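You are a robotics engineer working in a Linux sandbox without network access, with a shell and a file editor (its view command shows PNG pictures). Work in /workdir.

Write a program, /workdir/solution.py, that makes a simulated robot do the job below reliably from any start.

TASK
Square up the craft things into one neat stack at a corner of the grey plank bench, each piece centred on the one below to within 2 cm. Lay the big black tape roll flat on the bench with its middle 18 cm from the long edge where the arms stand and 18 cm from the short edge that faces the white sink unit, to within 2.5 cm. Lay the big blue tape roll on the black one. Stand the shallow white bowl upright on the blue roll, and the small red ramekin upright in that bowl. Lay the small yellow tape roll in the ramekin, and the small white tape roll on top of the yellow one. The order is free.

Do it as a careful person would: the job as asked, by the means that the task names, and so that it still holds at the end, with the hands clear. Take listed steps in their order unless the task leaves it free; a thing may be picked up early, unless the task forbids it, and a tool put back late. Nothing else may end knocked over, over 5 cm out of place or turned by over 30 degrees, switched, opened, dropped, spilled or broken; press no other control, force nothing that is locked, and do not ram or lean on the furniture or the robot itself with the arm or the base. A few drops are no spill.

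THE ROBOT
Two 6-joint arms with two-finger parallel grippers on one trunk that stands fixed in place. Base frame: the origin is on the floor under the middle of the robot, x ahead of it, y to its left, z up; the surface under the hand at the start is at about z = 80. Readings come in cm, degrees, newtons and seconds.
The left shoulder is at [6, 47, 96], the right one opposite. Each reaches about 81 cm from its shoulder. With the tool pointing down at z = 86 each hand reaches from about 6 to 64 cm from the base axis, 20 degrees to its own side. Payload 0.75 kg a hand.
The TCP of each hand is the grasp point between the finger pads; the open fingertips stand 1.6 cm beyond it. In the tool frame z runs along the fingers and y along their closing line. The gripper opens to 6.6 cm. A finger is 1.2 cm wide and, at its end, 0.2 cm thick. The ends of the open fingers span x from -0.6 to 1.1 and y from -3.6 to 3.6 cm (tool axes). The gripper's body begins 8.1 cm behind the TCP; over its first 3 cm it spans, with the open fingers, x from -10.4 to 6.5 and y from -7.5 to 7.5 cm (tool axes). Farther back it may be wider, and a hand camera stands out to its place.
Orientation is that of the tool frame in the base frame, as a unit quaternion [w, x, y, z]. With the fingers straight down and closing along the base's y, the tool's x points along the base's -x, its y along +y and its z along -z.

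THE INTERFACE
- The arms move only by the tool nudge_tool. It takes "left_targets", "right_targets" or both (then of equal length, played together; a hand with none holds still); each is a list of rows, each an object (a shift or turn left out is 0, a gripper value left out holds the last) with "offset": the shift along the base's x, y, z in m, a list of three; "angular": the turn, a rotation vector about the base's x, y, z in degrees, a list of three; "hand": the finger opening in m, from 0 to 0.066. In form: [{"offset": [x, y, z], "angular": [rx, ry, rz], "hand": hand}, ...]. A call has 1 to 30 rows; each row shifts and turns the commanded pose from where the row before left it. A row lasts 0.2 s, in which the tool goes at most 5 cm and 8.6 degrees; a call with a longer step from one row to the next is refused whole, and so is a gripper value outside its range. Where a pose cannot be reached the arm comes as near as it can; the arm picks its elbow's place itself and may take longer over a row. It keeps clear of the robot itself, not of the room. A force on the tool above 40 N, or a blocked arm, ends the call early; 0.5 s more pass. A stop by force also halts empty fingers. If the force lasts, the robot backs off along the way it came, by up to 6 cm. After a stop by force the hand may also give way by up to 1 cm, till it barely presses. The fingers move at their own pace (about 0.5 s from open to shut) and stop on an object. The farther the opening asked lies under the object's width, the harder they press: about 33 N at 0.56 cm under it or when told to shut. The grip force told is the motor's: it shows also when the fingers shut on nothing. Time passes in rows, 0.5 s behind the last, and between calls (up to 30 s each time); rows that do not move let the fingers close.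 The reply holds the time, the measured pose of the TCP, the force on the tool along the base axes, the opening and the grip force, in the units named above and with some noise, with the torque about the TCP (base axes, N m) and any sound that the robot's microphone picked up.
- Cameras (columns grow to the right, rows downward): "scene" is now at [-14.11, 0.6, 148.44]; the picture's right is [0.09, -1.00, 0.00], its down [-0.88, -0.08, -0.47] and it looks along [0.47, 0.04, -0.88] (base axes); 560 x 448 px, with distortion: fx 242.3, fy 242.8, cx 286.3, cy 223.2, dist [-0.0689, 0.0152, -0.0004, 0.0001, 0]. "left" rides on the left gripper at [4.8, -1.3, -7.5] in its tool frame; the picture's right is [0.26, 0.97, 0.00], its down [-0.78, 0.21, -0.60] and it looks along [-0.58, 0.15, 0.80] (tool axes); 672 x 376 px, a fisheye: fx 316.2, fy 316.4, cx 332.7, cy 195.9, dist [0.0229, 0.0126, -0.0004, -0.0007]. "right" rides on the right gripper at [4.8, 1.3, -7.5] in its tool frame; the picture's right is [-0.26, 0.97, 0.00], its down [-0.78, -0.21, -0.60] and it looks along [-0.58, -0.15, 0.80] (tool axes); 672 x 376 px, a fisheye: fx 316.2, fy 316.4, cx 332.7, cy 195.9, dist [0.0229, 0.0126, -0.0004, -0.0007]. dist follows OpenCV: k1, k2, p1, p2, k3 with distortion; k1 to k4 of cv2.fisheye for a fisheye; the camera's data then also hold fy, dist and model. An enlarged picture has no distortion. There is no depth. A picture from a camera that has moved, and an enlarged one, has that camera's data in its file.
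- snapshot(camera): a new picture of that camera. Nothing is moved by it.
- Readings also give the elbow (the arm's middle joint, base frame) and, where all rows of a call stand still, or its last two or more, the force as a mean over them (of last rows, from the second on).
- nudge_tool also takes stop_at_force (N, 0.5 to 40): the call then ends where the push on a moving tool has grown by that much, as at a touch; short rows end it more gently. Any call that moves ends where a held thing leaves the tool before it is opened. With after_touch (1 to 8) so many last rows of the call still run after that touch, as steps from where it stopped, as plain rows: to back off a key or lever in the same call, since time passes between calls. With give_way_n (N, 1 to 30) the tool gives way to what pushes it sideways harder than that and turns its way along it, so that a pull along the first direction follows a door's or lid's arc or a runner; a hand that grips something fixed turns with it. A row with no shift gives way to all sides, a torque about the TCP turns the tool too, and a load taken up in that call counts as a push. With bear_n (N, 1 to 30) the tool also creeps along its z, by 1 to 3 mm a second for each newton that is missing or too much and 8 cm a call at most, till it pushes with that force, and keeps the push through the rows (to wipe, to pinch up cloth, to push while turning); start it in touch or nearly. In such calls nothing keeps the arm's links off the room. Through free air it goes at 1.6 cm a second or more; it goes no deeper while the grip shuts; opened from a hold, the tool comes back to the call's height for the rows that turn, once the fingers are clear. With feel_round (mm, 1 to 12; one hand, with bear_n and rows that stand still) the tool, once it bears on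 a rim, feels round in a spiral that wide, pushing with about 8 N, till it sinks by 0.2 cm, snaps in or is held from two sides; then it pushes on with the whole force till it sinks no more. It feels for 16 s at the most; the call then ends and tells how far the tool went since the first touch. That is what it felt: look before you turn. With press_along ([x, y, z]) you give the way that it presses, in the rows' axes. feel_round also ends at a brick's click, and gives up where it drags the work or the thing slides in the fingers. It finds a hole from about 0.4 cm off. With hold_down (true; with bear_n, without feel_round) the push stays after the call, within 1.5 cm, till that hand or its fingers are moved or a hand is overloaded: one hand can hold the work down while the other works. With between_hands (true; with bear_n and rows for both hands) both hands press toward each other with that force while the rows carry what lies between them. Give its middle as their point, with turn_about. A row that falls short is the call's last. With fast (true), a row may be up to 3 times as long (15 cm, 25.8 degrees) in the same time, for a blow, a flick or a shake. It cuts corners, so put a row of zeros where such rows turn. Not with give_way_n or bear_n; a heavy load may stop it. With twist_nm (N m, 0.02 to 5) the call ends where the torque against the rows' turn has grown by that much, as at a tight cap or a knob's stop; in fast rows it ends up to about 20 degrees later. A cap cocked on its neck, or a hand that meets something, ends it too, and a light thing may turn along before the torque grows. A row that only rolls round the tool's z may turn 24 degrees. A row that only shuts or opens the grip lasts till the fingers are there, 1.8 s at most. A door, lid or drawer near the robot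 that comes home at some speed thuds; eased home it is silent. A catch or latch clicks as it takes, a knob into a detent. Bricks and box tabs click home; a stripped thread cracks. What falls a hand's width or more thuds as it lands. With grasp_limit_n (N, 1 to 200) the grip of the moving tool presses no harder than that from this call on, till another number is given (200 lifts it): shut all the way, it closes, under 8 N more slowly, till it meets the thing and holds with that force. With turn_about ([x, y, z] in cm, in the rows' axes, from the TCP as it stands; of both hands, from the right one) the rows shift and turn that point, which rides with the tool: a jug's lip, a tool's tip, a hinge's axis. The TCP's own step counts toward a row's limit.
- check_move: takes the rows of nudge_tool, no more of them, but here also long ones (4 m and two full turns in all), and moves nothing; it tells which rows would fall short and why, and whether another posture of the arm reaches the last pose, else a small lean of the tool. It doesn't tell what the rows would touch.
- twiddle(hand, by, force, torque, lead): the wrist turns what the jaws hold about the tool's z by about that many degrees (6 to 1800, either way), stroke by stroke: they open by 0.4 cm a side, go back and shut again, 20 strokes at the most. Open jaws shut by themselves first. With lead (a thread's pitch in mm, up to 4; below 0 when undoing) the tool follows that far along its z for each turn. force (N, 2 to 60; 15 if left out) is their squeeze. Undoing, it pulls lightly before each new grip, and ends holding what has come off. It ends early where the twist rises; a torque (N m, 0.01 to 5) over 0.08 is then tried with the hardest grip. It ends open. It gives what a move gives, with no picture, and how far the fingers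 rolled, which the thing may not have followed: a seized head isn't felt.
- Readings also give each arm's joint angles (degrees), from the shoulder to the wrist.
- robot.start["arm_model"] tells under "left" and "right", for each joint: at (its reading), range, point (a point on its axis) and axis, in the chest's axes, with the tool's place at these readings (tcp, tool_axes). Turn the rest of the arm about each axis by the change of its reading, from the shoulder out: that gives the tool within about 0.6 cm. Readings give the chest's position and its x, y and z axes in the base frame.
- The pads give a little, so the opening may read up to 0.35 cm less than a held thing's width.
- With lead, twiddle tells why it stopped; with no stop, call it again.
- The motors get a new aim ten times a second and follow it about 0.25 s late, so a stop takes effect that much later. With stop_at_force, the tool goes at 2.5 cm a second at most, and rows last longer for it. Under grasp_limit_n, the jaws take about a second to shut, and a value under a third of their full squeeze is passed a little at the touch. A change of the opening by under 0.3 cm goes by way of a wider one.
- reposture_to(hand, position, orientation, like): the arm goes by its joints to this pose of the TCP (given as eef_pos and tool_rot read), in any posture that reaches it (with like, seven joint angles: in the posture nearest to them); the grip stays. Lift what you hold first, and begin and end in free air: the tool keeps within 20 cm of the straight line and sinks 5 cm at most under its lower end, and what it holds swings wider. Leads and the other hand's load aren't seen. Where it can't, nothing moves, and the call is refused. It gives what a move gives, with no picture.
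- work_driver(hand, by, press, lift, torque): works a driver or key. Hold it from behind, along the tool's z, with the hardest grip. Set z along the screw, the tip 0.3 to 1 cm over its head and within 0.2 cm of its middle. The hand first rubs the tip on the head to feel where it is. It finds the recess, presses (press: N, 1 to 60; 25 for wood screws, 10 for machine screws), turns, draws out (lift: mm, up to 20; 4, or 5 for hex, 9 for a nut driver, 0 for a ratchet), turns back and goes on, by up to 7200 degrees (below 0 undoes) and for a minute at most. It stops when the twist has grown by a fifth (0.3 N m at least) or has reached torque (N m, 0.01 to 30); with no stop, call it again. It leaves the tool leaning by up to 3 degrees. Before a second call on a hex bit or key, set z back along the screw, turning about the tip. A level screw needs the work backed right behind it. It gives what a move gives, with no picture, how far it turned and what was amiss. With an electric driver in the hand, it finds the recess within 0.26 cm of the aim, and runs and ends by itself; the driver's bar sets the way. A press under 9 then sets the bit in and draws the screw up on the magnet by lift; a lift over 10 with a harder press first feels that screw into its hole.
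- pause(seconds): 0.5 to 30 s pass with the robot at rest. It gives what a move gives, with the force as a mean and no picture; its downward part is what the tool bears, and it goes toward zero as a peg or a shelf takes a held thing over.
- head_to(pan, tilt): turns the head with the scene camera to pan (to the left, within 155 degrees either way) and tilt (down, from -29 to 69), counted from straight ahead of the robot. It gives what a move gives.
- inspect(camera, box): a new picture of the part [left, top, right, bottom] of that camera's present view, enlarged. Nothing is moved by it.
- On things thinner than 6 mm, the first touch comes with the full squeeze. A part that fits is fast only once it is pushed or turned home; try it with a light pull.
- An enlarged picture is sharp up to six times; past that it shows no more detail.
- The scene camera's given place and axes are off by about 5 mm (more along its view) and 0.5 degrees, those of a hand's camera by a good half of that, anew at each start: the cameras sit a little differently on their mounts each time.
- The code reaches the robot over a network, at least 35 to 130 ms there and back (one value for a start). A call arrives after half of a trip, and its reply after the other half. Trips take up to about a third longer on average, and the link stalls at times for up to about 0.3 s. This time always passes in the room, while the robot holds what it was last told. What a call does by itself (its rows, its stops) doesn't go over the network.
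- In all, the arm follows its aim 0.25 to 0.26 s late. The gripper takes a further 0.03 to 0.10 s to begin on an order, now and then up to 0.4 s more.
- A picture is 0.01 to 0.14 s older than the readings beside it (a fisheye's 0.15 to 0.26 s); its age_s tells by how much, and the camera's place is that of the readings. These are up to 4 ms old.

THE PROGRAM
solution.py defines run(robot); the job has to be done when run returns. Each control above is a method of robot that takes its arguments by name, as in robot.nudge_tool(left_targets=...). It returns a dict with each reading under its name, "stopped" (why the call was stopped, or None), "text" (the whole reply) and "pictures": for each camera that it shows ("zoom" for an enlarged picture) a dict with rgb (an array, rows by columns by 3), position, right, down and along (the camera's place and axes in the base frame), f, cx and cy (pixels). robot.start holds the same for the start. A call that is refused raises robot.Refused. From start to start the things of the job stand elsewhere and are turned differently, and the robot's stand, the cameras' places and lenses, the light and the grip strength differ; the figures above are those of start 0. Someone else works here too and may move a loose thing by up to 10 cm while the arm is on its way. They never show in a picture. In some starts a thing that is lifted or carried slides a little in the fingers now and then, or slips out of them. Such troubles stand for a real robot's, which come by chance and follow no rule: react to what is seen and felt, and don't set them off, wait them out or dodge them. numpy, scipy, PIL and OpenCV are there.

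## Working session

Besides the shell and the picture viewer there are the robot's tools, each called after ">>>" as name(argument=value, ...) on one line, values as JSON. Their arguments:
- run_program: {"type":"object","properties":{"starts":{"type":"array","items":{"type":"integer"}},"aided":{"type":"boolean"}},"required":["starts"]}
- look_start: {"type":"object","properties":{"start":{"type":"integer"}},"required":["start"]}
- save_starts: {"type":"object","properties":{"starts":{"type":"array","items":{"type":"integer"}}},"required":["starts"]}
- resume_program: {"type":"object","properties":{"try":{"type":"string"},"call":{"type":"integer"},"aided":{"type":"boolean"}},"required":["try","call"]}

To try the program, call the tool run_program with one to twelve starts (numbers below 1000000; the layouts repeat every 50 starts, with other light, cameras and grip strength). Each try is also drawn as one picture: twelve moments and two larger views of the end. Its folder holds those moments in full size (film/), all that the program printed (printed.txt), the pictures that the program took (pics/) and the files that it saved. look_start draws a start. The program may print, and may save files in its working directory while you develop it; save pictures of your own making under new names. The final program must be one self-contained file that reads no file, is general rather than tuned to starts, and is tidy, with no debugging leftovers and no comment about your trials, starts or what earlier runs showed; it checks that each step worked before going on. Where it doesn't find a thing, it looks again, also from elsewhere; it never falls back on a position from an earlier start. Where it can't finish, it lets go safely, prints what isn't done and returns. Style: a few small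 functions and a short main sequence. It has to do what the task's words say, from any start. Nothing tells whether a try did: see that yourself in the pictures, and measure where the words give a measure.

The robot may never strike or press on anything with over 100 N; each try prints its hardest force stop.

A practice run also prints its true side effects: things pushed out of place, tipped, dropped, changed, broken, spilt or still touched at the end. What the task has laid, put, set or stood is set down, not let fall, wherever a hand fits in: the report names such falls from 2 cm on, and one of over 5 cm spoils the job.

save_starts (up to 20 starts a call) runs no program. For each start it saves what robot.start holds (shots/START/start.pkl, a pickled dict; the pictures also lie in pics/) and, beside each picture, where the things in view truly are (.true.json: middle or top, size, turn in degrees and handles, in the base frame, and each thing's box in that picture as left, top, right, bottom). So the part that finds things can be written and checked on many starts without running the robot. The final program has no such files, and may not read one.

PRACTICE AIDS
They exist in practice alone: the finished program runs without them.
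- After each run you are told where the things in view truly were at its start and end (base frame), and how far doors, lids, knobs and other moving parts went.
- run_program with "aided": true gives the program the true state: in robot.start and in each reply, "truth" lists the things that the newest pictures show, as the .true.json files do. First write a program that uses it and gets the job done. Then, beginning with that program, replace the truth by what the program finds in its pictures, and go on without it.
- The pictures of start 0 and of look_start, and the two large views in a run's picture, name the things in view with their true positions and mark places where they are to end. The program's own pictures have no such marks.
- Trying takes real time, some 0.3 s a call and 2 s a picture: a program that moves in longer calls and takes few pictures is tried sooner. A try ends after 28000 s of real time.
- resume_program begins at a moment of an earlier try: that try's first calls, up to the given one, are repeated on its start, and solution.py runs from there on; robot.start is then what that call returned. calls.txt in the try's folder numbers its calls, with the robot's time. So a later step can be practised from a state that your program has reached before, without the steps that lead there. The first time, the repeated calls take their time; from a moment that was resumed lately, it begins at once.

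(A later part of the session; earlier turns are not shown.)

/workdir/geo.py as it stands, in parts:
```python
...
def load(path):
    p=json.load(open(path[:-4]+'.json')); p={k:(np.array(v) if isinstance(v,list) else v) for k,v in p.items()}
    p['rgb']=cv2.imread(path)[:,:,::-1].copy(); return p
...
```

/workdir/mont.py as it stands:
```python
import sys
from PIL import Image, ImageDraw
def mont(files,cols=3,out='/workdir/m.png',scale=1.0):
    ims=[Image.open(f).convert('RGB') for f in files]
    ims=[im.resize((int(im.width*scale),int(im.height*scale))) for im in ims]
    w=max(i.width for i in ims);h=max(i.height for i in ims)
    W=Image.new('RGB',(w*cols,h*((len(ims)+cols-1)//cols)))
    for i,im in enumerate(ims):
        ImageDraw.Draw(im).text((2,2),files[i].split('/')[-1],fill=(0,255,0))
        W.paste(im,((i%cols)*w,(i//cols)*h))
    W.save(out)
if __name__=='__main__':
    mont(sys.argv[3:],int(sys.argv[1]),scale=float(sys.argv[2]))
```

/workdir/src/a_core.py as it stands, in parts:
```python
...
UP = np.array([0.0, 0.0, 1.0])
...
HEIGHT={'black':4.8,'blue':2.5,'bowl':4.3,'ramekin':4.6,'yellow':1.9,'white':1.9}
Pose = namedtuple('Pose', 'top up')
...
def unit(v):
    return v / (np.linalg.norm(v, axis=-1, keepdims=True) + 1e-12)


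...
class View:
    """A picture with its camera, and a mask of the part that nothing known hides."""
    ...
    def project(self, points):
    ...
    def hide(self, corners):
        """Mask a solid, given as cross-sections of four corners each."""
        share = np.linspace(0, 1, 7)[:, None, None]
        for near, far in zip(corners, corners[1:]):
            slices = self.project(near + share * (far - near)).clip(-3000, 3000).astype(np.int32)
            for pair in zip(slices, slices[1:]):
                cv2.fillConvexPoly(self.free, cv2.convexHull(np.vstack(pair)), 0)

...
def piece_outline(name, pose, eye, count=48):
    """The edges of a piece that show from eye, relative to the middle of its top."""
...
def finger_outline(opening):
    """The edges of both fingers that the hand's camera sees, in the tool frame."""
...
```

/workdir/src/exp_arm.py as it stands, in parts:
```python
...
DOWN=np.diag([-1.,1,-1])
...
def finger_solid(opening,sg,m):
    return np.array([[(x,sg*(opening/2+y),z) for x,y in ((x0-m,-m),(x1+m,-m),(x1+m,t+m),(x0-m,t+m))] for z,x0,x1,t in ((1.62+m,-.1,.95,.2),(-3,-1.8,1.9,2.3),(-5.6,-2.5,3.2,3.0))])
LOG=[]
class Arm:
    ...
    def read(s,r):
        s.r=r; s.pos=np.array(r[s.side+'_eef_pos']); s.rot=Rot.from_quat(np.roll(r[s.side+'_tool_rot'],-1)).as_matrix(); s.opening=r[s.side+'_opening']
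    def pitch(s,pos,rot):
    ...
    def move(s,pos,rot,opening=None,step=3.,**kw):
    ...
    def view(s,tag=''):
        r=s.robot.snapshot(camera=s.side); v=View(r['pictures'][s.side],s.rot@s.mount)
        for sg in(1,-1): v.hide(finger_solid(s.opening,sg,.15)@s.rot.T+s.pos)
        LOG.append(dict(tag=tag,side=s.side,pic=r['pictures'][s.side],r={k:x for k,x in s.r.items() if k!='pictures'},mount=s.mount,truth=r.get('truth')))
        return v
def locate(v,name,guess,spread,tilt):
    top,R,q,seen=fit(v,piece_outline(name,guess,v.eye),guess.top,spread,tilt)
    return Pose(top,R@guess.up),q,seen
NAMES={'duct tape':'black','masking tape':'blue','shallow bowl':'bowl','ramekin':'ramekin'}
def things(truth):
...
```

>>> run_program(starts=[0], aided=true)

```text
start 0: the program ran to its end; ended at 191 s after 161 calls; force stops 0; side effects: none; picture: runs/011_start0/film.png
truly, at the start (base frame, cm): duct tape middle [33.2, 4.2, 82.4], turned 131.0 degrees; bench top top [62.5, 52.0, 80.0], turned -90.0 degrees; masking tape middle [54.5, -22.4, 81.2], turned -2.0 degrees; shallow bowl middle [53.2, 24.1, 82.2], turned -1.0 degrees; ramekin middle [58.7, -5.5, 82.3], turned -38.0 degrees; dish top [53.2, 24.1, 80.5], turned -1.0 degrees; insulating tape middle [32.9, 25.5, 80.9], turned 161.0 degrees; ramekin top [58.7, -5.5, 80.8], turned -38.0 degrees; insulating tape middle [33.1, -24.1, 80.9], turned -68.0 degrees
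truly, at the end (base frame, cm): duct tape middle [33.4, 3.9, 82.4], turned 136.0 degrees; bench top top [62.5, 52.0, 80.0], turned -90.0 degrees; masking tape middle [55.3, -23.0, 81.2], turned -5.0 degrees; shallow bowl middle [52.9, 24.0, 82.2], turned -2.0 degrees; ramekin middle [58.4, -6.2, 82.3], turned -30.0 degrees; dish top [52.9, 24.0, 80.5], turned -2.0 degrees; insulating tape middle [32.9, 25.5, 80.9], turned 161.0 degrees; ramekin top [58.4, -6.2, 80.8], turned -30.0 degrees; insulating tape middle [33.9, -24.5, 80.9], turned -76.0 degrees; lid middle [87.0, 29.0, 92.8], turned -90.0 degrees; whole plastic bottle middle [55.7, 59.9, 83.1], turned 180.0 degrees; bubble mix bottle middle [87.0, 29.0, 86.6], turned -90.0 degrees; lid middle [87.0, 17.0, 95.8], turned -82.0 degrees; washing-up liquid bottle middle [87.0, 17.0, 88.1], turned -82.0 degrees; electric air pump middle [90.0, 47.0, 84.0], turned -90.0 degrees; bubble blower middle [80.0, 65.0, 88.2], turned -90.0 degrees
truly, parts that move: air pump dial turns from 0 (shut) to 90 (open) degrees: 0 at the start, 0 to 0 on the way, 0 at the end
0.02 -0.04]
  grip 1.3 32.6
  lifted 1.3 [-0.2  -0.24  5.6 ]
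  held [ 0.19 -0.22 -0.54] [ 0.09 -0.15  0.98] q 0.14 0.48
  zoom [ 33.03 -24.57  88.01] [ 0.04 -0.    1.  ] q 0.57 ('insulating tape', [33.4, -24.5, 86.6], 'tilt', 1, [85.6, 87.6])
  shaken ('insulating tape', [34.2, -24.2, 87.4], 'tilt', 1, [86.4, 88.5])
white seen [ 0.41 -0.2  -0.61] [-0.01  0.02  1.  ] q 0.99 1.00
  down [-0.08  0.1  -0.05] [-0.01  0.01  1.  ] q 0.36 0.43 err [-0.04 -0.05  0.02]
  grip 1.14 0.1
  lifted 1.29 [-0.3  -0.12  5.48]
  held [ 0.24 -0.25 -0.38] [0.04 0.04 1.  ] q 0.09 0.35
  zoom [ 32.98 -24.85  86.98] [-0.14  0.41  0.9 ] q 0.23 ('insulating tape', [33.6, -24.7, 86.4], 'tilt', 2, [85.3, 87.4])
  shaken ('insulating tape', [34.4, -24.4, 87.4], 'tilt', 2, [86.3, 88.5])
blue seen [ 0.37 -0.02 -0.55] [-0.    0.02  1.  ] q 0.69 0.72
  down [-0.04  0.1  -0.02] [-0.01  0.02  1.  ] q 0.47 0.60 err [0.18 0.08 0.11]
  grip 1.81 33.2
  lifted 1.81 [-0.95  0.05  4.7 ]
  held [ 0.44 -0.68  0.11] [0.03 0.02 1.  ] q 0.26 0.39
  zoom [ 54.07 -23.47  87.12] [0.05 0.   1.  ] q 0.75 ('masking tape', [54.0, -23.1, 86.1], 'tilt', 3, [84.6, 87.6])
  shaken ('masking tape', [55.6, -23.2, 87.8], 'tilt', 1, [86.4, 89.2])
ramekin seen [ 0.28 -0.03 -0.12] [-0.03  0.    1.  ] q 0.58 0.84
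  down [-0.05  0.15 -0.2 ] [-0.01 -0.    1.  ] q 0.29 0.51 err [ 0.    0.09 -0.02]
  grip 0.57 32.8
  lifted 0.58 [-0.16 -0.17  4.94]
  held [ 0.09  1.26 -1.5 ] [0.19 0.04 0.98] q 0.14 0.44
  zoom [57.84 -6.65 90.24] [ 0.01 -0.02  1.  ] q 0.55 ('ramekin', [58.3, -6.3, 87.5], 'tilt', 3, [84.9, 90.0])
  shaken ('ramekin', [59.1, -6.1, 89.1], 'tilt', 3, [86.4, 91.7])
black seen [ 0.35  0.16 -0.71] [-0.02  0.02  1.  ] q 0.65 0.69
  down [-0.14  0.08 -0.07] [-0.02  0.01  1.  ] q 0.54 0.58 err [ 0.08 -0.02 -0.03]
  grip 1.86 33.3
  lifted 1.86 [-0.17 -0.08  5.15]
  held [ 0.12 -0.54  0.14] [0.   0.01 1.  ] q 0.25 0.33
  zoom [33.29  3.17 90.16] [0.04 0.01 1.  ] q 0.69 ('duct tape', [33.2, 3.5, 87.8], 'tilt', 2, [85.1, 90.4])
  shaken ('duct tape', [33.8, 3.9, 89.0], 'tilt', 2, [86.4, 91.6])
bowl seen [ 0.08  0.03 -0.38] [-0.04 -0.01  1.  ] q 0.50 0.50
  down [-0.16 -0.13 -0.06] [-0.03 -0.    1.  ] q 0.29 0.33 err [-0.05 -0.04 -0.07]
  grip 0.45 33.0
  lifted 0.45 [0.12 0.06 5.4 ]
  held [-0.1   0.29  0.68] [0.01 0.09 1.  ] q 0.17 0.23
  zoom [53.13 24.01 90.08] [0.05 0.11 0.99] q 0.92 ('shallow bowl', [53.2, 24.3, 88.1], 'tilt', 7, [84.9, 91.3])
  shaken ('shallow bowl', [53.4, 24.4, 89.1], 'tilt', 6, [86.0, 92.1])
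```

```bash
cd /workdir; head -8 runs/011_start0/printed.txt; python3 mont.py 5 0.58 $(ls runs/011_start0/pics/*.png | tail -n +5)
```

```text
left mount [-0.07  0.09  0.01] 0.700946372417208 1.0
right mount [ 0.17 -0.02  0.38] 0.6626342890831441 1.0
white seen [ 0.33 -0.18 -0.62] [-0.02  0.02  1.  ] q 0.96 0.97
  down [-0.09  0.09 -0.05] [-0.01  0.02  1.  ] q 0.57 0.65 err [ 0.01 -0.02 -0.04]
  grip 1.3 32.6
  lifted 1.3 [-0.2  -0.24  5.6 ]
  held [ 0.19 -0.22 -0.54] [ 0.09 -0.15  0.98] q 0.14 0.48
  zoom [ 33.03 -24.57  88.01] [ 0.04 -0.    1.  ] q 0.57 ('insulating tape', [33.4, -24.5, 86.6], 'tilt', 1, [85.6, 87.6])
```

View /workdir/m.png

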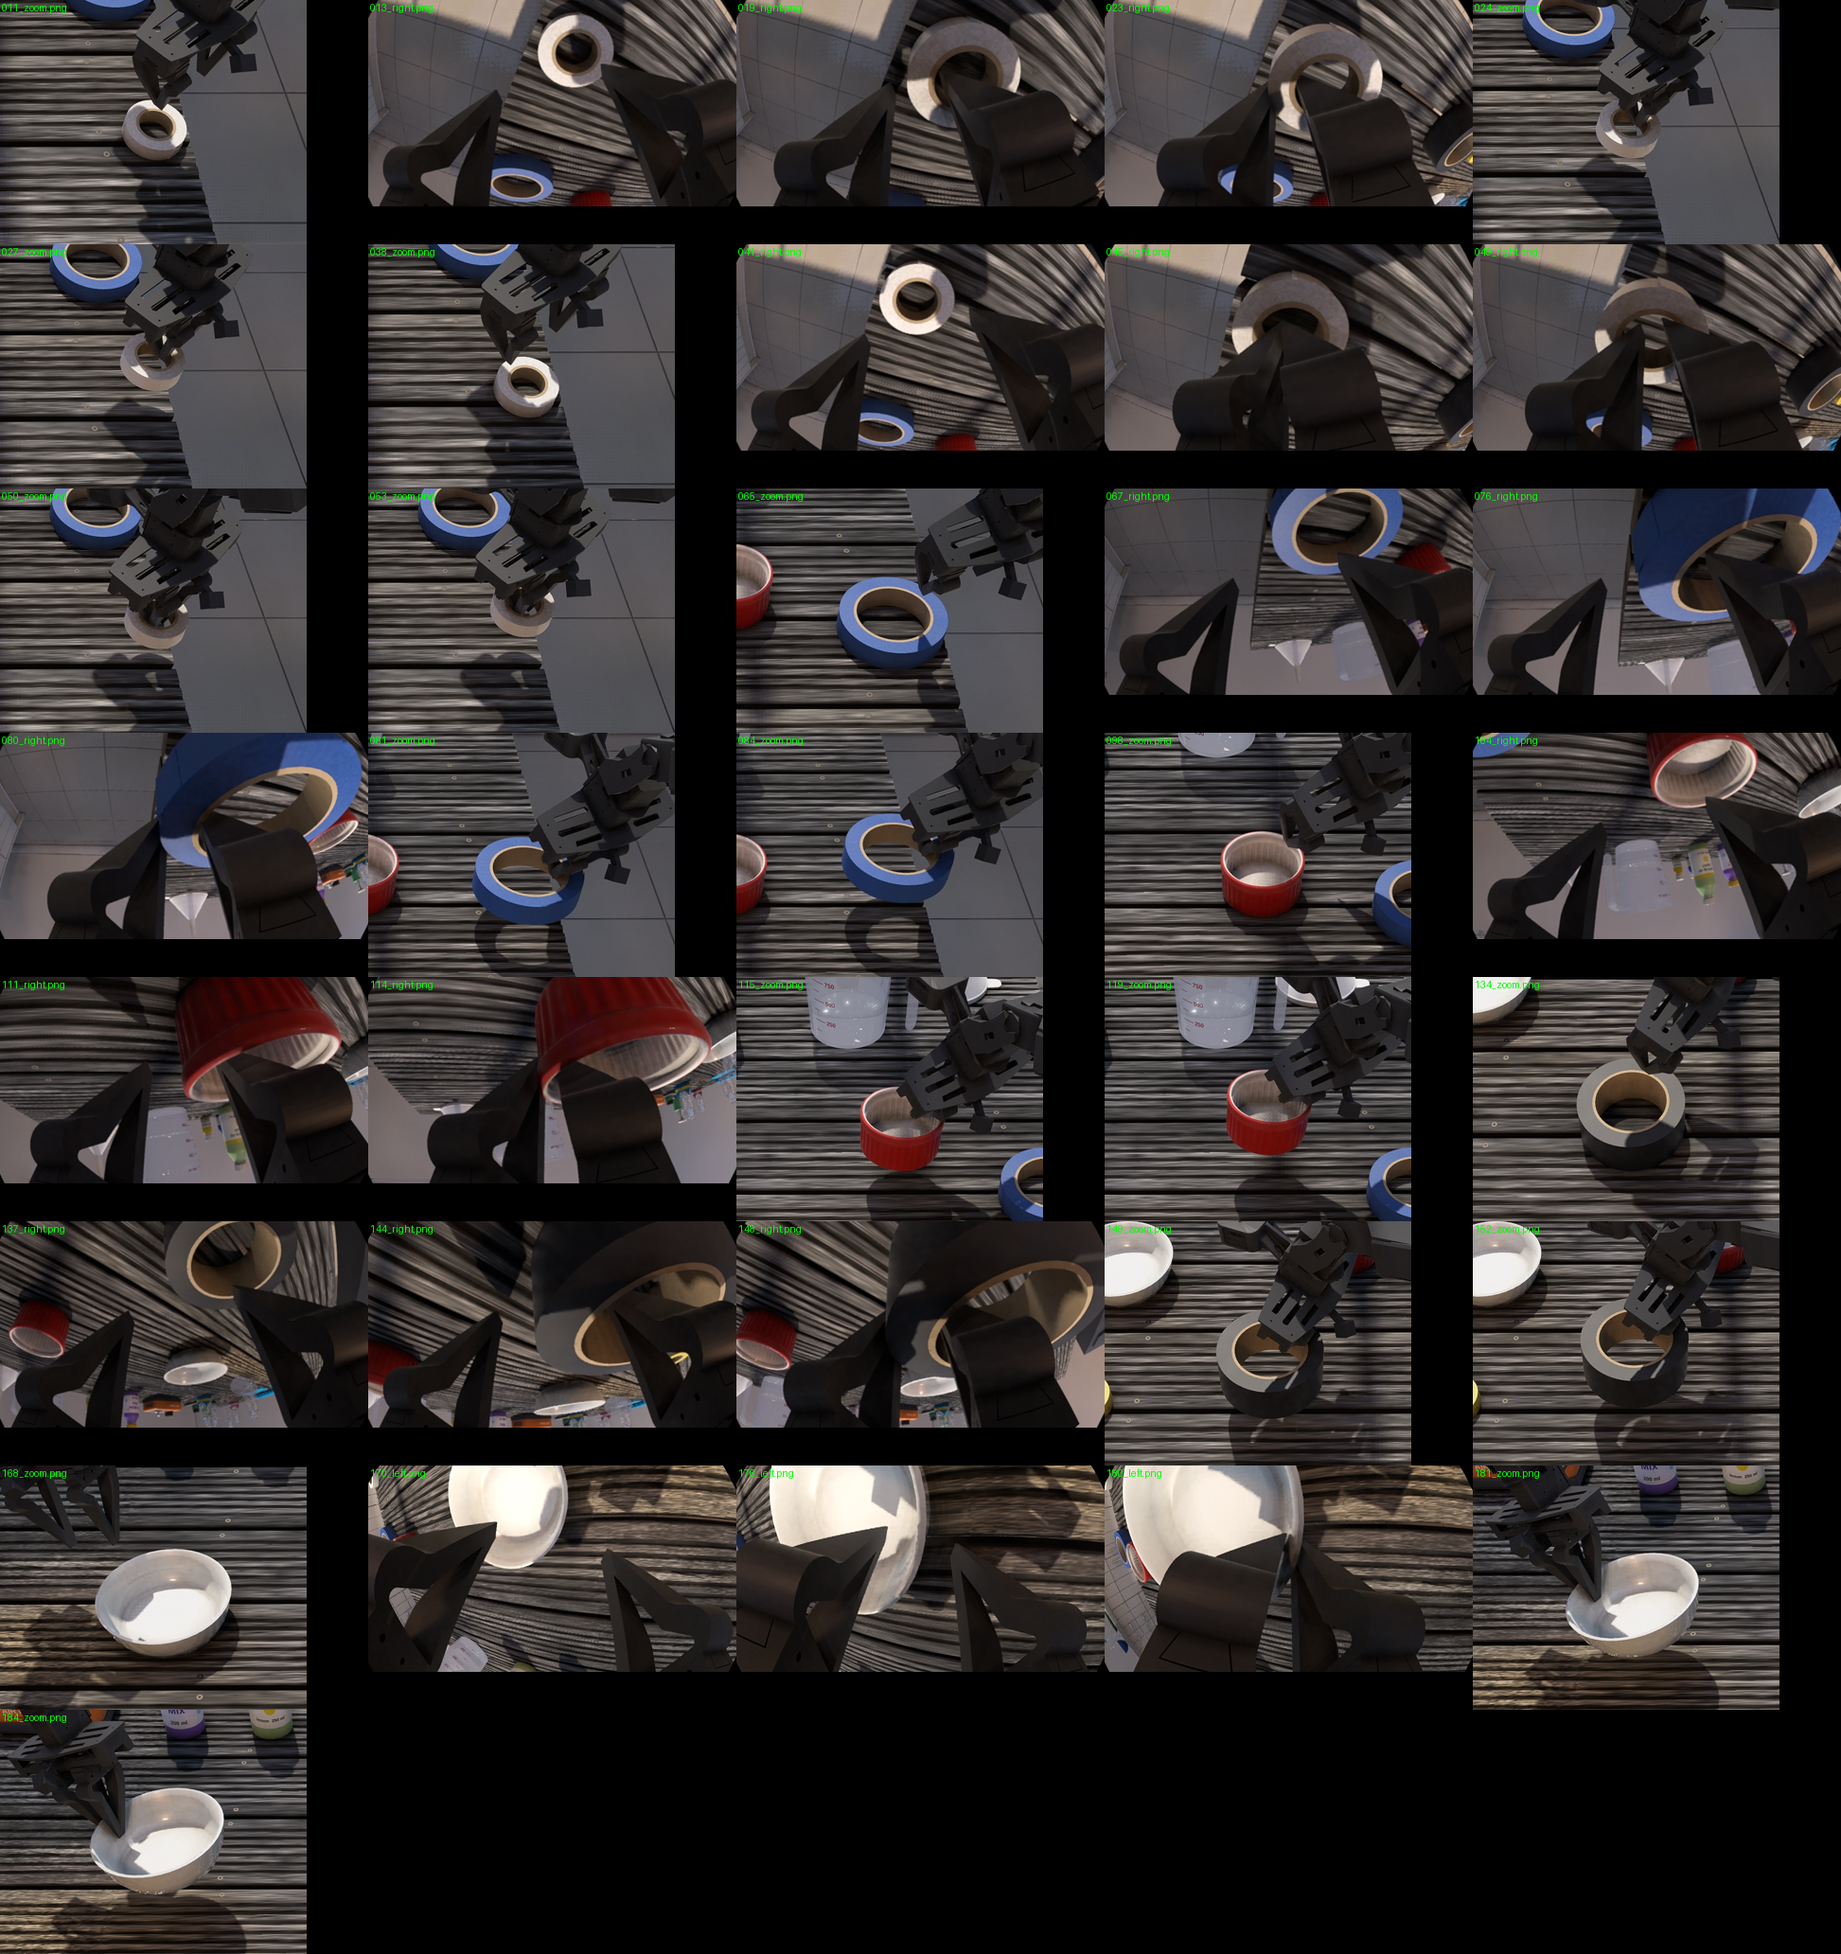

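```bash
cd /workdir; cat src/a_core.py src/exp_arm.py > lib.py; cat > dbg.py <<'EOF'
from lib import *
from PIL import Image, ImageDraw
def mk(rec):
    sd=rec['side']; r=rec['r']; pos=np.array(r[sd+'_eef_pos']); rot=Rot.from_quat(np.roll(r[sd+'_tool_rot'],-1)).as_matrix(); op=r[sd+'_opening']
    v=View(rec['pic'],rot@rec['mount'])
    for sg in(1,-1): v.hide(finger_solid(op,sg,.15)@rot.T+pos)
    return v,pos,rot,op
def draw(v,sets,txt='',mask=True):
    im=(255*(v.cam['rgb']/255)**.6)
    if mask: im[v.free<.5]*=[1,.75,1]
    im=np.ascontiguousarray(im.astype(np.uint8))
    for P,col in sets:
        for u in v.project(P): cv2.circle(im,tuple(np.round(u).clip(-9999,9999).astype(int).tolist()),1,col,-1)
    cv2.putText(im,txt,(4,14),0,.5,(0,255,0),1)
    return im
def sheet(ims,cols,out='m.png',scale=1):
    h=max(i.shape[0] for i in ims); w=max(i.shape[1] for i in ims); W=np.zeros((h*-(-len(ims)//cols),w*cols,3),np.uint8)
    for i,im in enumerate(ims): W[i//cols*h:i//cols*h+im.shape[0],i%cols*w:i%cols*w+im.shape[1]]=im
    Image.fromarray(cv2.resize(W,None,fx=scale,fy=scale,interpolation=cv2.INTER_AREA)).save(out)
EOF
cat > t1.py <<'EOF'
from dbg import *
L=[r for r in pickle.load(open('runs/011_start0/log.pkl','rb')) if r['tag']!='zoom']
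W={'white':-2.4,'blue':-4.7,'ramekin':-4.2,'black':-4.75,'bowl':5.9};D={'white':1.1,'blue':2,'ramekin':2.3,'black':3,'bowl':2.3}
ims=[]
for i,rec in enumerate(L):
    st,name=rec['tag'].split()
    if st=='hover': continue
    v,pos,rot,op=mk(rec); w=0 if i in(4,5) else W[name]
    g=pos+rot@[.42,0,1.62]+D[name]*UP-w*unit(rot[:,1]*[1,1,0])
    p,q,seen=locate(v,name,Pose(g,UP),(1,1,.7),7)
    print(rec['tag'],'tool',(p.top-pos)@rot,p.up,q,seen,op,pos)
    ims.append(draw(v,[(finger_outline(op).points@rot.T+pos,(0,255,255)),(piece_outline(name,p,v.eye).points+p.top,(0,255,0))],rec['tag']))
sheet(ims,3)
EOF
python3 t1.py
```

```text
down white tool [0.43 2.55 0.55] [-0.01  0.01  1.  ] 0.5694444444444444 0.6458333333333334 2.99 [ 35.31 -25.87  81.76]
held white tool [0.49 1.99 0.07] [-0.22 -0.09  0.97] 0.17113431526535358 0.4513888888888889 1.3 [ 35.09 -26.14  87.32]
down white tool [0.36 0.14 0.51] [-0.01  0.02  1.  ] 0.3572777382719495 0.4305555555555556 0.0 [ 34.1  -24.29  81.73]
held white tool [ 0.37 -0.37  0.82] [-0.12 -0.03  0.99] 0.06879793700759088 0.3819444444444444 1.29 [ 33.85 -24.46  87.21]
down blue tool [-0.17  4.82 -0.15] [-0.01  0.02  1.  ] 0.4551282051282051 0.6025641025641025 6.6 [ 56.9  -26.67  81.71]
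held blue tool [-0.47  4.43 -0.08] [0.03 0.02 1.  ] 0.2653875987806744 0.3870967741935484 1.81 [ 56.04 -27.17  86.49]
down ramekin tool [-0.78  4.27 -0.04] [-0.01  0.01  1.  ] 0.32839692481575217 0.5256410256410257 4.01 [61.12 -9.11 83.73]
held ramekin tool [-0.68  4.03 -0.24] [ 0.05 -0.03  1.  ] 0.205178275799585 0.3333333333333333 0.58 [60.9  -9.22 88.57]
down black tool [-0.61  4.98 -1.18] [-0.02  0.01  1.  ] 0.543952418715764 0.5754716981132075 6.58 [37.75  1.97 82.72]
held black tool [-0.3   4.18 -1.81] [-0.01  0.02  1.  ] 0.237495486300589 0.330188679245283 1.86 [37.45  1.87 87.73]
down bowl tool [ 0.08 -6.42  1.72] [-0.01 -0.01  1.  ] 0.18995317447767354 0.3958333333333333 4.02 [56.45 29.76 83.05]
held bowl tool [ 0.03 -7.32  1.16] [0.   0.04 1.  ] 0.15155933591014492 0.20833333333333334 0.45 [56.51 29.78 88.29]
```

View /workdir/m.png

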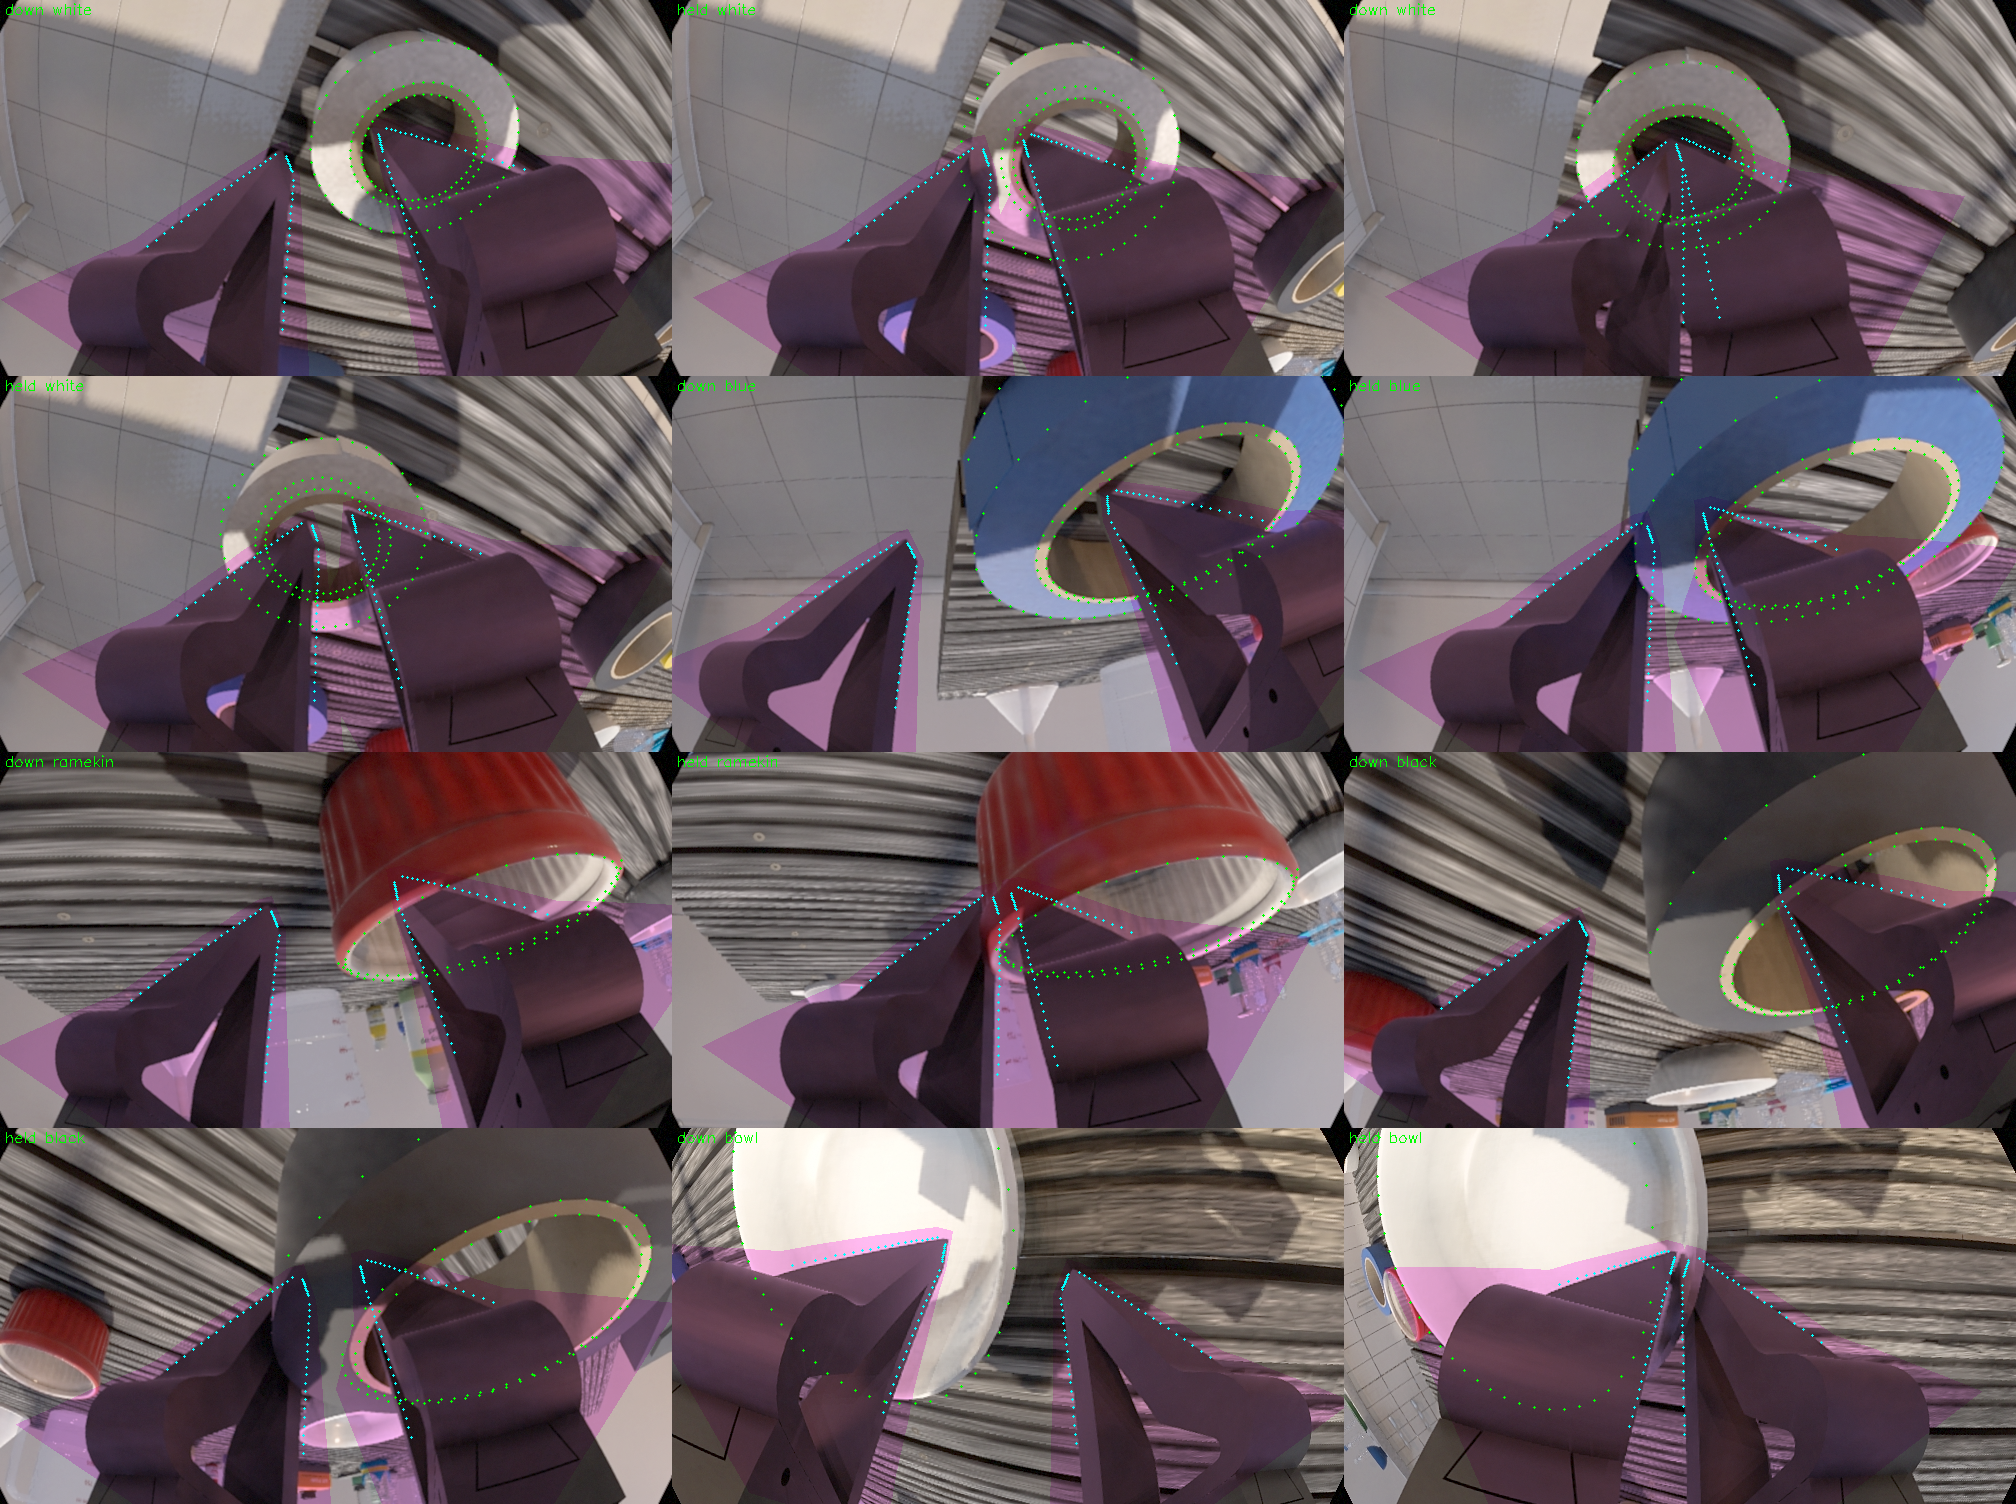

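```bash
cd /workdir; cat > t2.py <<'EOF'
from dbg import *
import json,glob
d=pickle.load(open('shots/0/start.pkl','rb')); print(d['arm_model']['right']['range'])
rows=[]
for s in range(50):
    tr={}
    for f in glob.glob(f'shots/{s}/pics/*.true.json'):
        for t in json.load(open(f))['things']:
            tr[(t['name'],tuple(t.get('centre',t.get('top'))))]=t
    tr=list(tr.values()); T=things(tr); b=[t for t in tr if t['name']=='bench top']
    g=np.array(b[0]['top'][:2])-[42.5-18,80-18] if b else None
    cl=[t for t in tr if 'centre' in t and t['name'] not in list(NAMES)+['insulating tape']]
    nr=min([(np.linalg.norm(c[:2]-t['centre'][:2])-max(t['size'][:2])/2,k,t['name'],t['foot_top_z'][1]) for k,c in T.items() for t in cl]) if cl else None
    print(s,g,' '.join('%s %.0f,%.0f'%(k[:3],*T[k][:2]) for k in HEIGHT if k in T),nr and '%.1f %s %s %.0f'%nr)
    rows+=[(t['name'],*t['centre'][:2],*t['size'],t['foot_top_z'][1]) for t in cl]
for n in sorted(set(r[0] for r in rows)):
    a=np.array([r[1:] for r in rows if r[0]==n]); print(n,len(a),a[:,:2].min(0),a[:,:2].max(0),a[0,2:])
EOF
python3 t2.py
```

```text
[[-175.0, 175.0], [-104.0, 70.0], [0.0, 0.0], [2.0, 178.0], [-175.0, 175.0], [-105.0, 126.0], [-175.0, 175.0]]
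0 [ 38. -10.] bla 33,4 blu 54,-22 bow 53,24 ram 59,-6 yel 33,26 whi 33,-24 None
1 [38.  0.] bla 42,6 blu 58,-11 bow 55,22 ram 64,4 yel 24,21 whi 38,-12 None
2 [ 38. -25.] bla 26,-14 blu 65,-35 bow 57,5 ram 70,-21 yel 35,4 whi 36,-36 None
3 [ 38. -15.] bla 32,-2 blu 58,-23 bow 57,9 ram 64,-8 yel 43,16 whi 28,-30 None
4 [38.  0.] bla 36,14 blu 55,-10 bow 64,24 ram 58,5 yel 32,30 whi 38,-14 None
5 [43. -5.] bla 30,10 blu 63,-19 bow 70,18 ram 62,3 yel 31,32 whi 43,-18 None
6 [ 38. -25.] bla 29,-21 blu 61,-37 bow 49,6 ram 70,-18 yel 28,0 whi 30,-39 None
7 [38.  0.] bla 35,15 blu 53,-11 bow 55,31 ram 54,2 yel 40,28 whi 30,-15 None
8 [38.  0.] bla 42,15 blu 54,-12 bow 48,35 ram 58,15 yel 26,29 whi 33,-13 None
9 [ 38. -10.] bla 36,4 blu 64,-18 bow 58,19 ram 54,-0 yel 35,30 whi 27,-23 None
10 [38. -5.] bla 30,14 blu 53,-13 bow 65,18 ram 59,1 yel 46,30 whi 38,-19 None
11 [38. -5.] bla 38,9 blu 67,-14 bow 50,26 ram 64,10 yel 35,27 whi 52,-18 None
12 [ 38. -10.] bla 29,-7 blu 55,-22 bow 55,14 ram 59,-6 yel 31,22 whi 40,-25 None
13 None bla 28,-7 blu 54,-25 bow 58,2 ram 67,-15 yel 37,11 whi 42,-29 None
14 [38. -5.] bla 36,9 blu 63,-16 bow 60,21 ram 53,-0 yel 31,24 whi 37,-16 None
15 [38. -5.] bla 40,8 blu 57,-18 bow 55,27 ram 57,1 yel 34,30 whi 38,-17 None
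16 [ 38. -10.] bla 30,3 blu 66,-23 bow 58,22 ram 53,-2 yel 26,20 whi 53,-19 None
17 [ 38. -15.] bla 28,-1 blu 63,-28 bow 62,8 ram 62,-12 yel 27,16 whi 34,-27 None
18 [38. -5.] bla 36,9 blu 62,-14 bow 64,18 ram 55,2 yel 31,30 whi 29,-16 None
19 [43. -5.] bla 41,8 blu 64,-13 bow 66,21 ram 58,3 yel 44,22 whi 33,-20 None
20 [ 38. -10.] bla 30,-3 blu 63,-18 bow 52,15 ram 57,-3 yel 37,24 whi 33,-24 None
21 [ 38. -15.] bla 36,-1 blu 58,-27 bow 61,10 ram 66,-12 yel 38,14 whi 30,-30 None
22 [38. -5.] bla 30,7 blu 59,-13 bow 59,24 ram 55,8 yel 42,33 whi 39,-19 None
23 [38. -5.] bla 35,1 blu 54,-15 bow 53,25 ram 66,-9 yel 38,31 whi 30,-20 None
24 [38.  5.] bla 34,12 blu 52,-7 bow 56,27 ram 67,12 yel 29,33 whi 39,-8 None
25 [38. -5.] bla 36,9 blu 59,-18 bow 59,26 ram 61,0 yel 37,20 whi 33,-15 None
26 [38.  0.] bla 26,16 blu 54,-10 bow 53,22 ram 67,13 yel 33,32 whi 35,-15 None
27 [38. -5.] bla 36,9 blu 59,-17 bow 53,16 ram 50,2 yel 46,30 whi 33,-17 None
28 [ 38. -15.] bla 35,-7 blu 56,-27 bow 56,7 ram 63,-11 yel 37,10 whi 38,-28 None
29 None bla 28,-8 blu 53,-24 bow 45,5 ram 68,-12 yel 36,22 whi 37,-27 None
30 [ 38. -10.] bla 33,-3 blu 63,-21 bow 54,14 ram 53,-7 yel 31,26 whi 38,-23 None
31 [ 38. -15.] bla 32,1 blu 59,-27 bow 64,7 ram 66,-12 yel 50,15 whi 31,-29 None
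32 [ 43. -10.] bla 35,1 blu 68,-19 bow 55,18 ram 59,-6 yel 38,19 whi 36,-22 None
33 None bla 41,-3 blu 62,-35 bow 59,9 ram 68,-15 yel 39,16 whi 42,-39 None
34 [ 38. -15.] bla 34,-2 blu 68,-25 bow 63,4 ram 62,-10 yel 47,14 whi 47,-28 None
35 [ 38. -15.] bla 31,-12 blu 63,-22 bow 66,11 ram 64,-8 yel 39,15 whi 28,-28 None
36 [38. -5.] bla 25,8 blu 58,-16 bow 53,21 ram 56,-2 yel 33,28 whi 36,-18 None
37 [38.  0.] bla 25,8 blu 54,-12 bow 58,25 ram 62,5 yel 35,32 whi 38,-15 None
38 [ 38. -10.] bla 36,4 blu 66,-22 bow 66,16 ram 54,-7 yel 43,25 whi 28,-25 None
39 [ 38. -10.] bla 26,-0 blu 60,-16 bow 53,20 ram 56,-2 yel 26,15 whi 30,-25 None
40 [43.  0.] bla 36,15 blu 67,-11 bow 64,31 ram 59,3 yel 41,33 whi 49,-14 None
41 [38.  0.] bla 36,18 blu 57,-11 bow 53,34 ram 59,3 yel 36,36 whi 37,-14 None
42 [38. -5.] bla 39,5 blu 68,-13 bow 55,22 ram 53,-2 yel 23,26 whi 37,-18 None
43 [ 38. -15.] bla 37,-6 blu 61,-26 bow 55,20 ram 64,-11 yel 38,25 whi 42,-28 None
44 [ 38. -15.] bla 40,10 blu 68,-26 bow 62,9 ram 66,-12 yel 47,21 whi 50,-23 None
45 [ 38. -15.] bla 34,5 blu 60,-25 bow 61,14 ram 63,-7 yel 32,26 whi 38,-30 None
46 [ 38. -10.] bla 29,5 blu 61,-23 bow 67,8 ram 62,-7 yel 40,30 whi 39,-25 None
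47 None bla 36,-11 blu 55,-36 bow 60,10 ram 69,-15 yel 40,1 whi 40,-40 None
48 [43. -5.] bla 41,9 blu 70,-16 bow 69,16 ram 55,0 yel 34,23 whi 40,-18 None
49 [38. -5.] bla 30,0 blu 64,-16 bow 53,12 ram 58,-1 yel 38,14 whi 38,-18 None
```

```bash
cd /workdir; python3 - <<'EOF'
import json,glob
from collections import Counter
c=Counter()
for f in glob.glob('shots/*/pics/*.true.json'):
    for t in json.load(open(f))['things']: c[t['name']]+=1
print(c)
EOF
python3 mont.py 3 1 runs/011_start0/pics/005_scene.png runs/006_start0/pics/0{06,07,08,09,10,11,12}_zoom.png
```

```text
Counter({'insulating tape': 300, 'ramekin': 261, 'duct tape': 150, 'masking tape': 150, 'shallow bowl': 150, 'dish': 150, 'bench top': 138})Traceback (most recent call last):
  File "/workdir/mont.py", line 13, in <module>
    mont(sys.argv[3:],int(sys.argv[1]),scale=float(sys.argv[2]))
    ~~~~^^^^^^^^^^^^^^^^^^^^^^^^^^^^^^^^^^^^^^^^^^^^^^^^^^^^^^^^
  File "/workdir/mont.py", line 4, in mont
    ims=[Image.open(f).convert('RGB') for f in files]
         ~~~~~~~~~~^^^
    fp = builtins.open(filename, "rb")
FileNotFoundError: [Errno 2] No such file or directory: 'runs/006_start0/pics/006_zoom.png'
```

View /workdir/m.png

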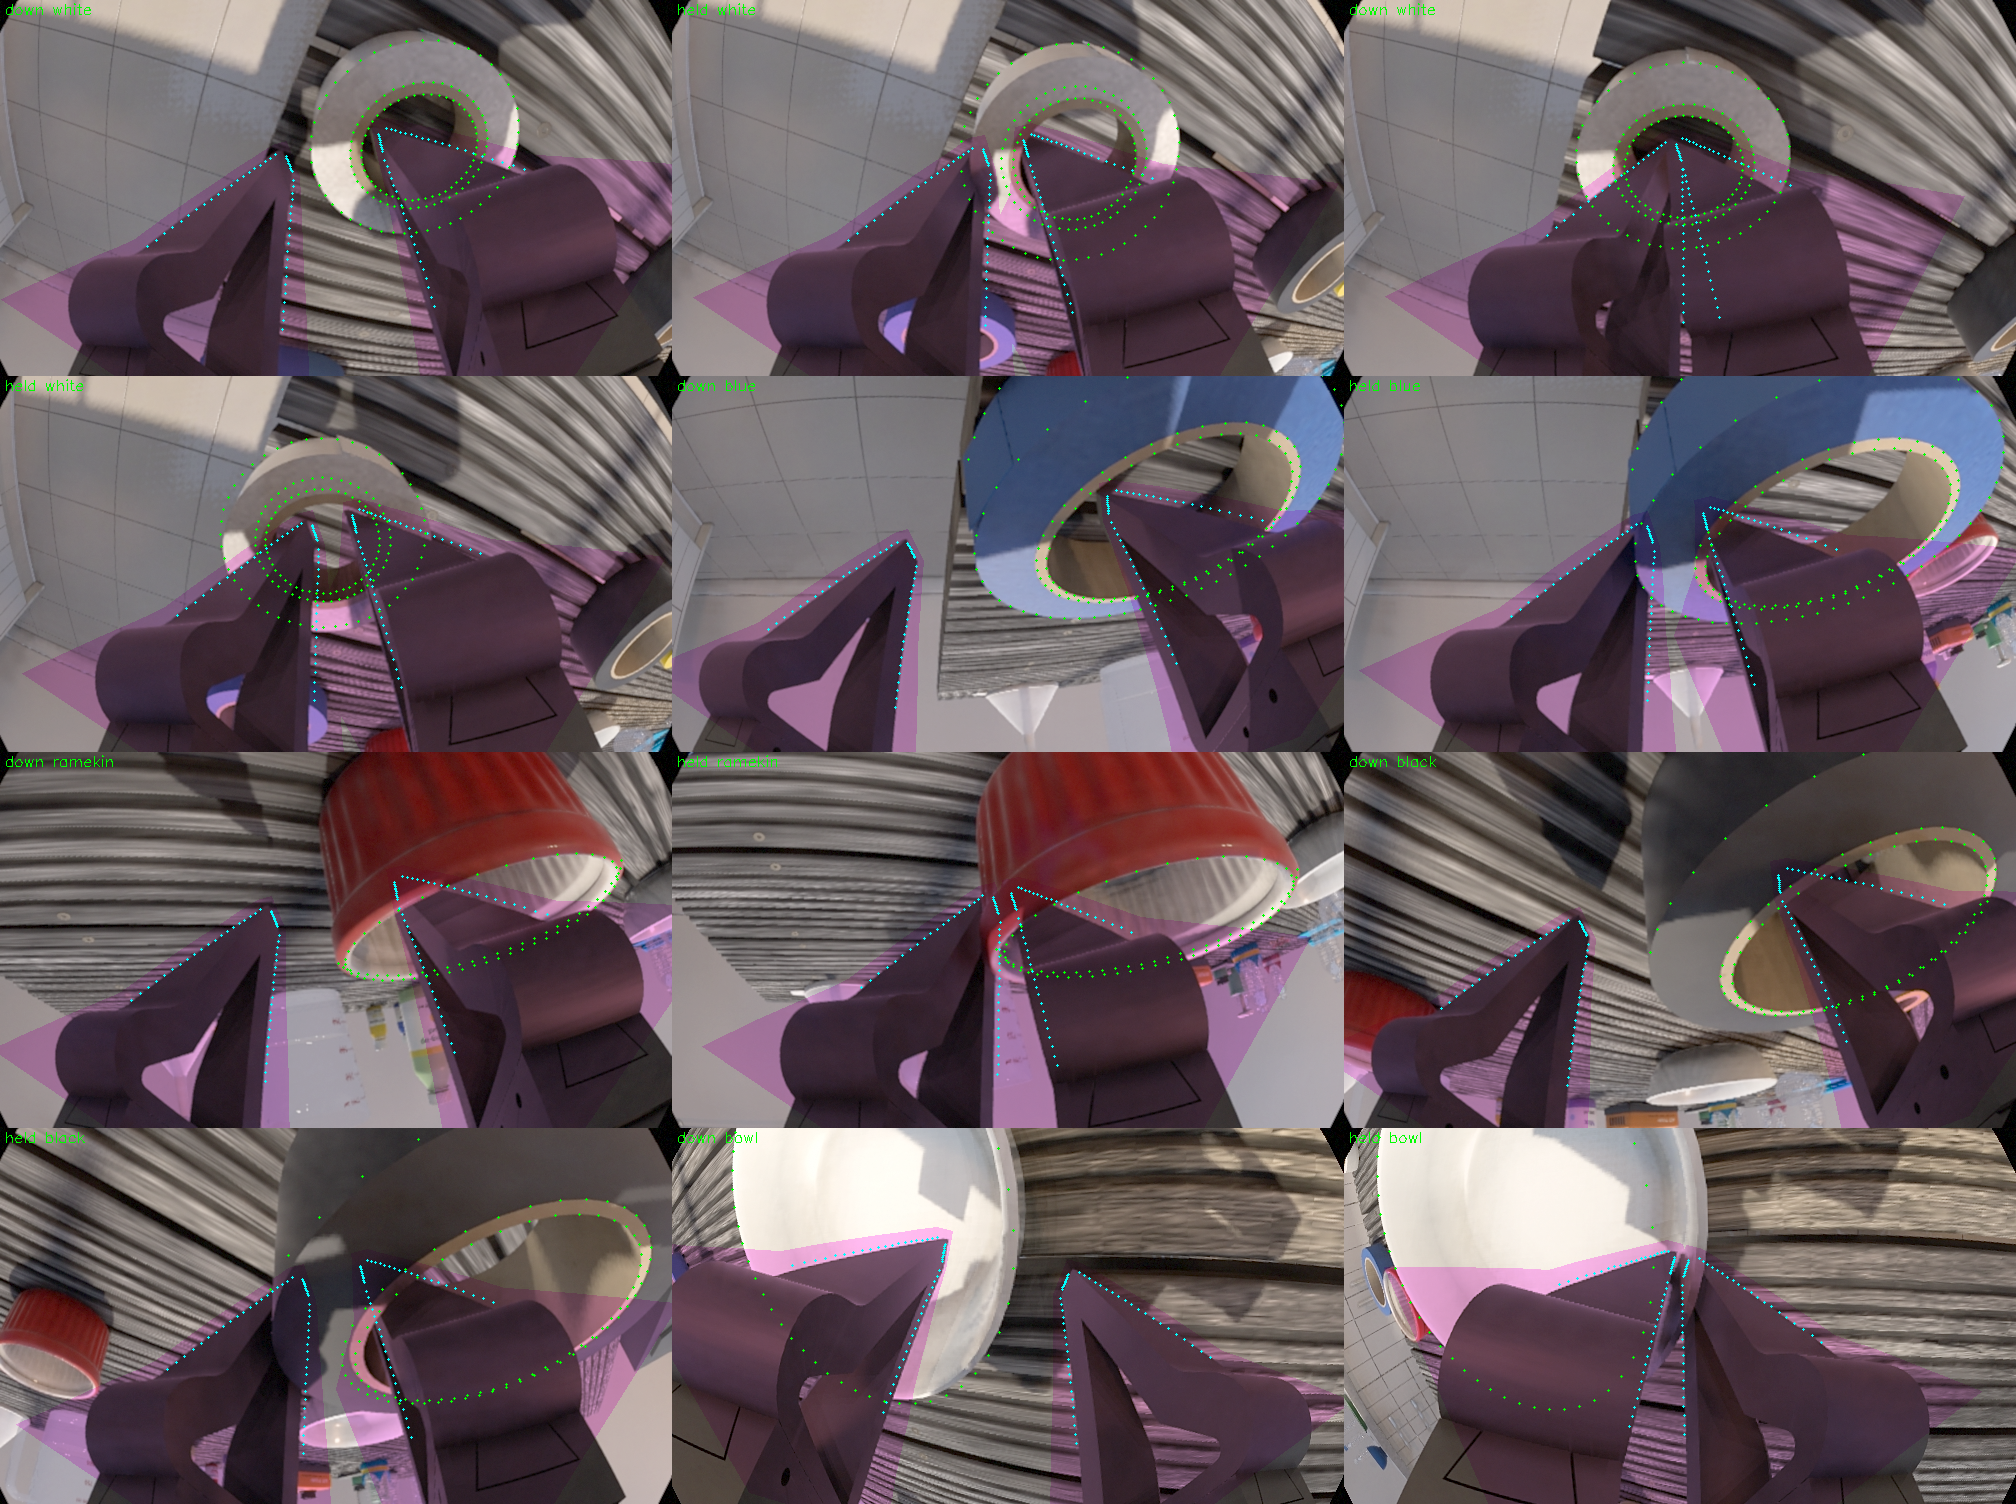

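```bash
cd /workdir; cat > src/exp2.py <<'EOF'

def run(robot):
    L,R=Arm(robot,'left'),Arm(robot,'right'); T=things(robot.start['truth'])
    L.move(np.r_[L.pos[:2],112],DOWN); R.move(np.r_[R.pos[:2],112],DOWN)
    L.move(np.array([22,47,112.]),DOWN); R.move(np.array([18,-50,112.]),DOWN); robot.head_to(pan=0,tilt=50)
    rep=robot.snapshot(camera='scene'); scene=View(rep['pictures']['scene']); LOG.append(dict(tag='scene',pic=rep['pictures']['scene'],truth=rep['truth']))
    b=[t for t in rep['truth']+robot.start['truth'] if t['name']=='bench top']
    c=np.array(b[0]['top'])-[42.5,80,0] if b else np.array([20,T['white'][1]-4,80])
    u=scene.project(c+np.array([(x,y,z) for x in(-5,62) for y in(-6,72) for z in(0,6)])); lo,hi=u.min(0),u.max(0)
    rep=robot.inspect(camera='scene',box=[int(lo[0]),int(lo[1]),int(hi[0]),int(hi[1])]); LOG.append(dict(tag='area',pic=rep['pictures']['zoom'],truth=rep['truth'],corner=c if b else None))
    L.view('park');R.view('park')
    pickle.dump(LOG,open('log.pkl','wb'))
EOF
cat src/a_core.py src/exp_arm.py src/exp2.py | sed 's/; print(side,.mount.*//' > solution.py
```

```text
(no output)
```

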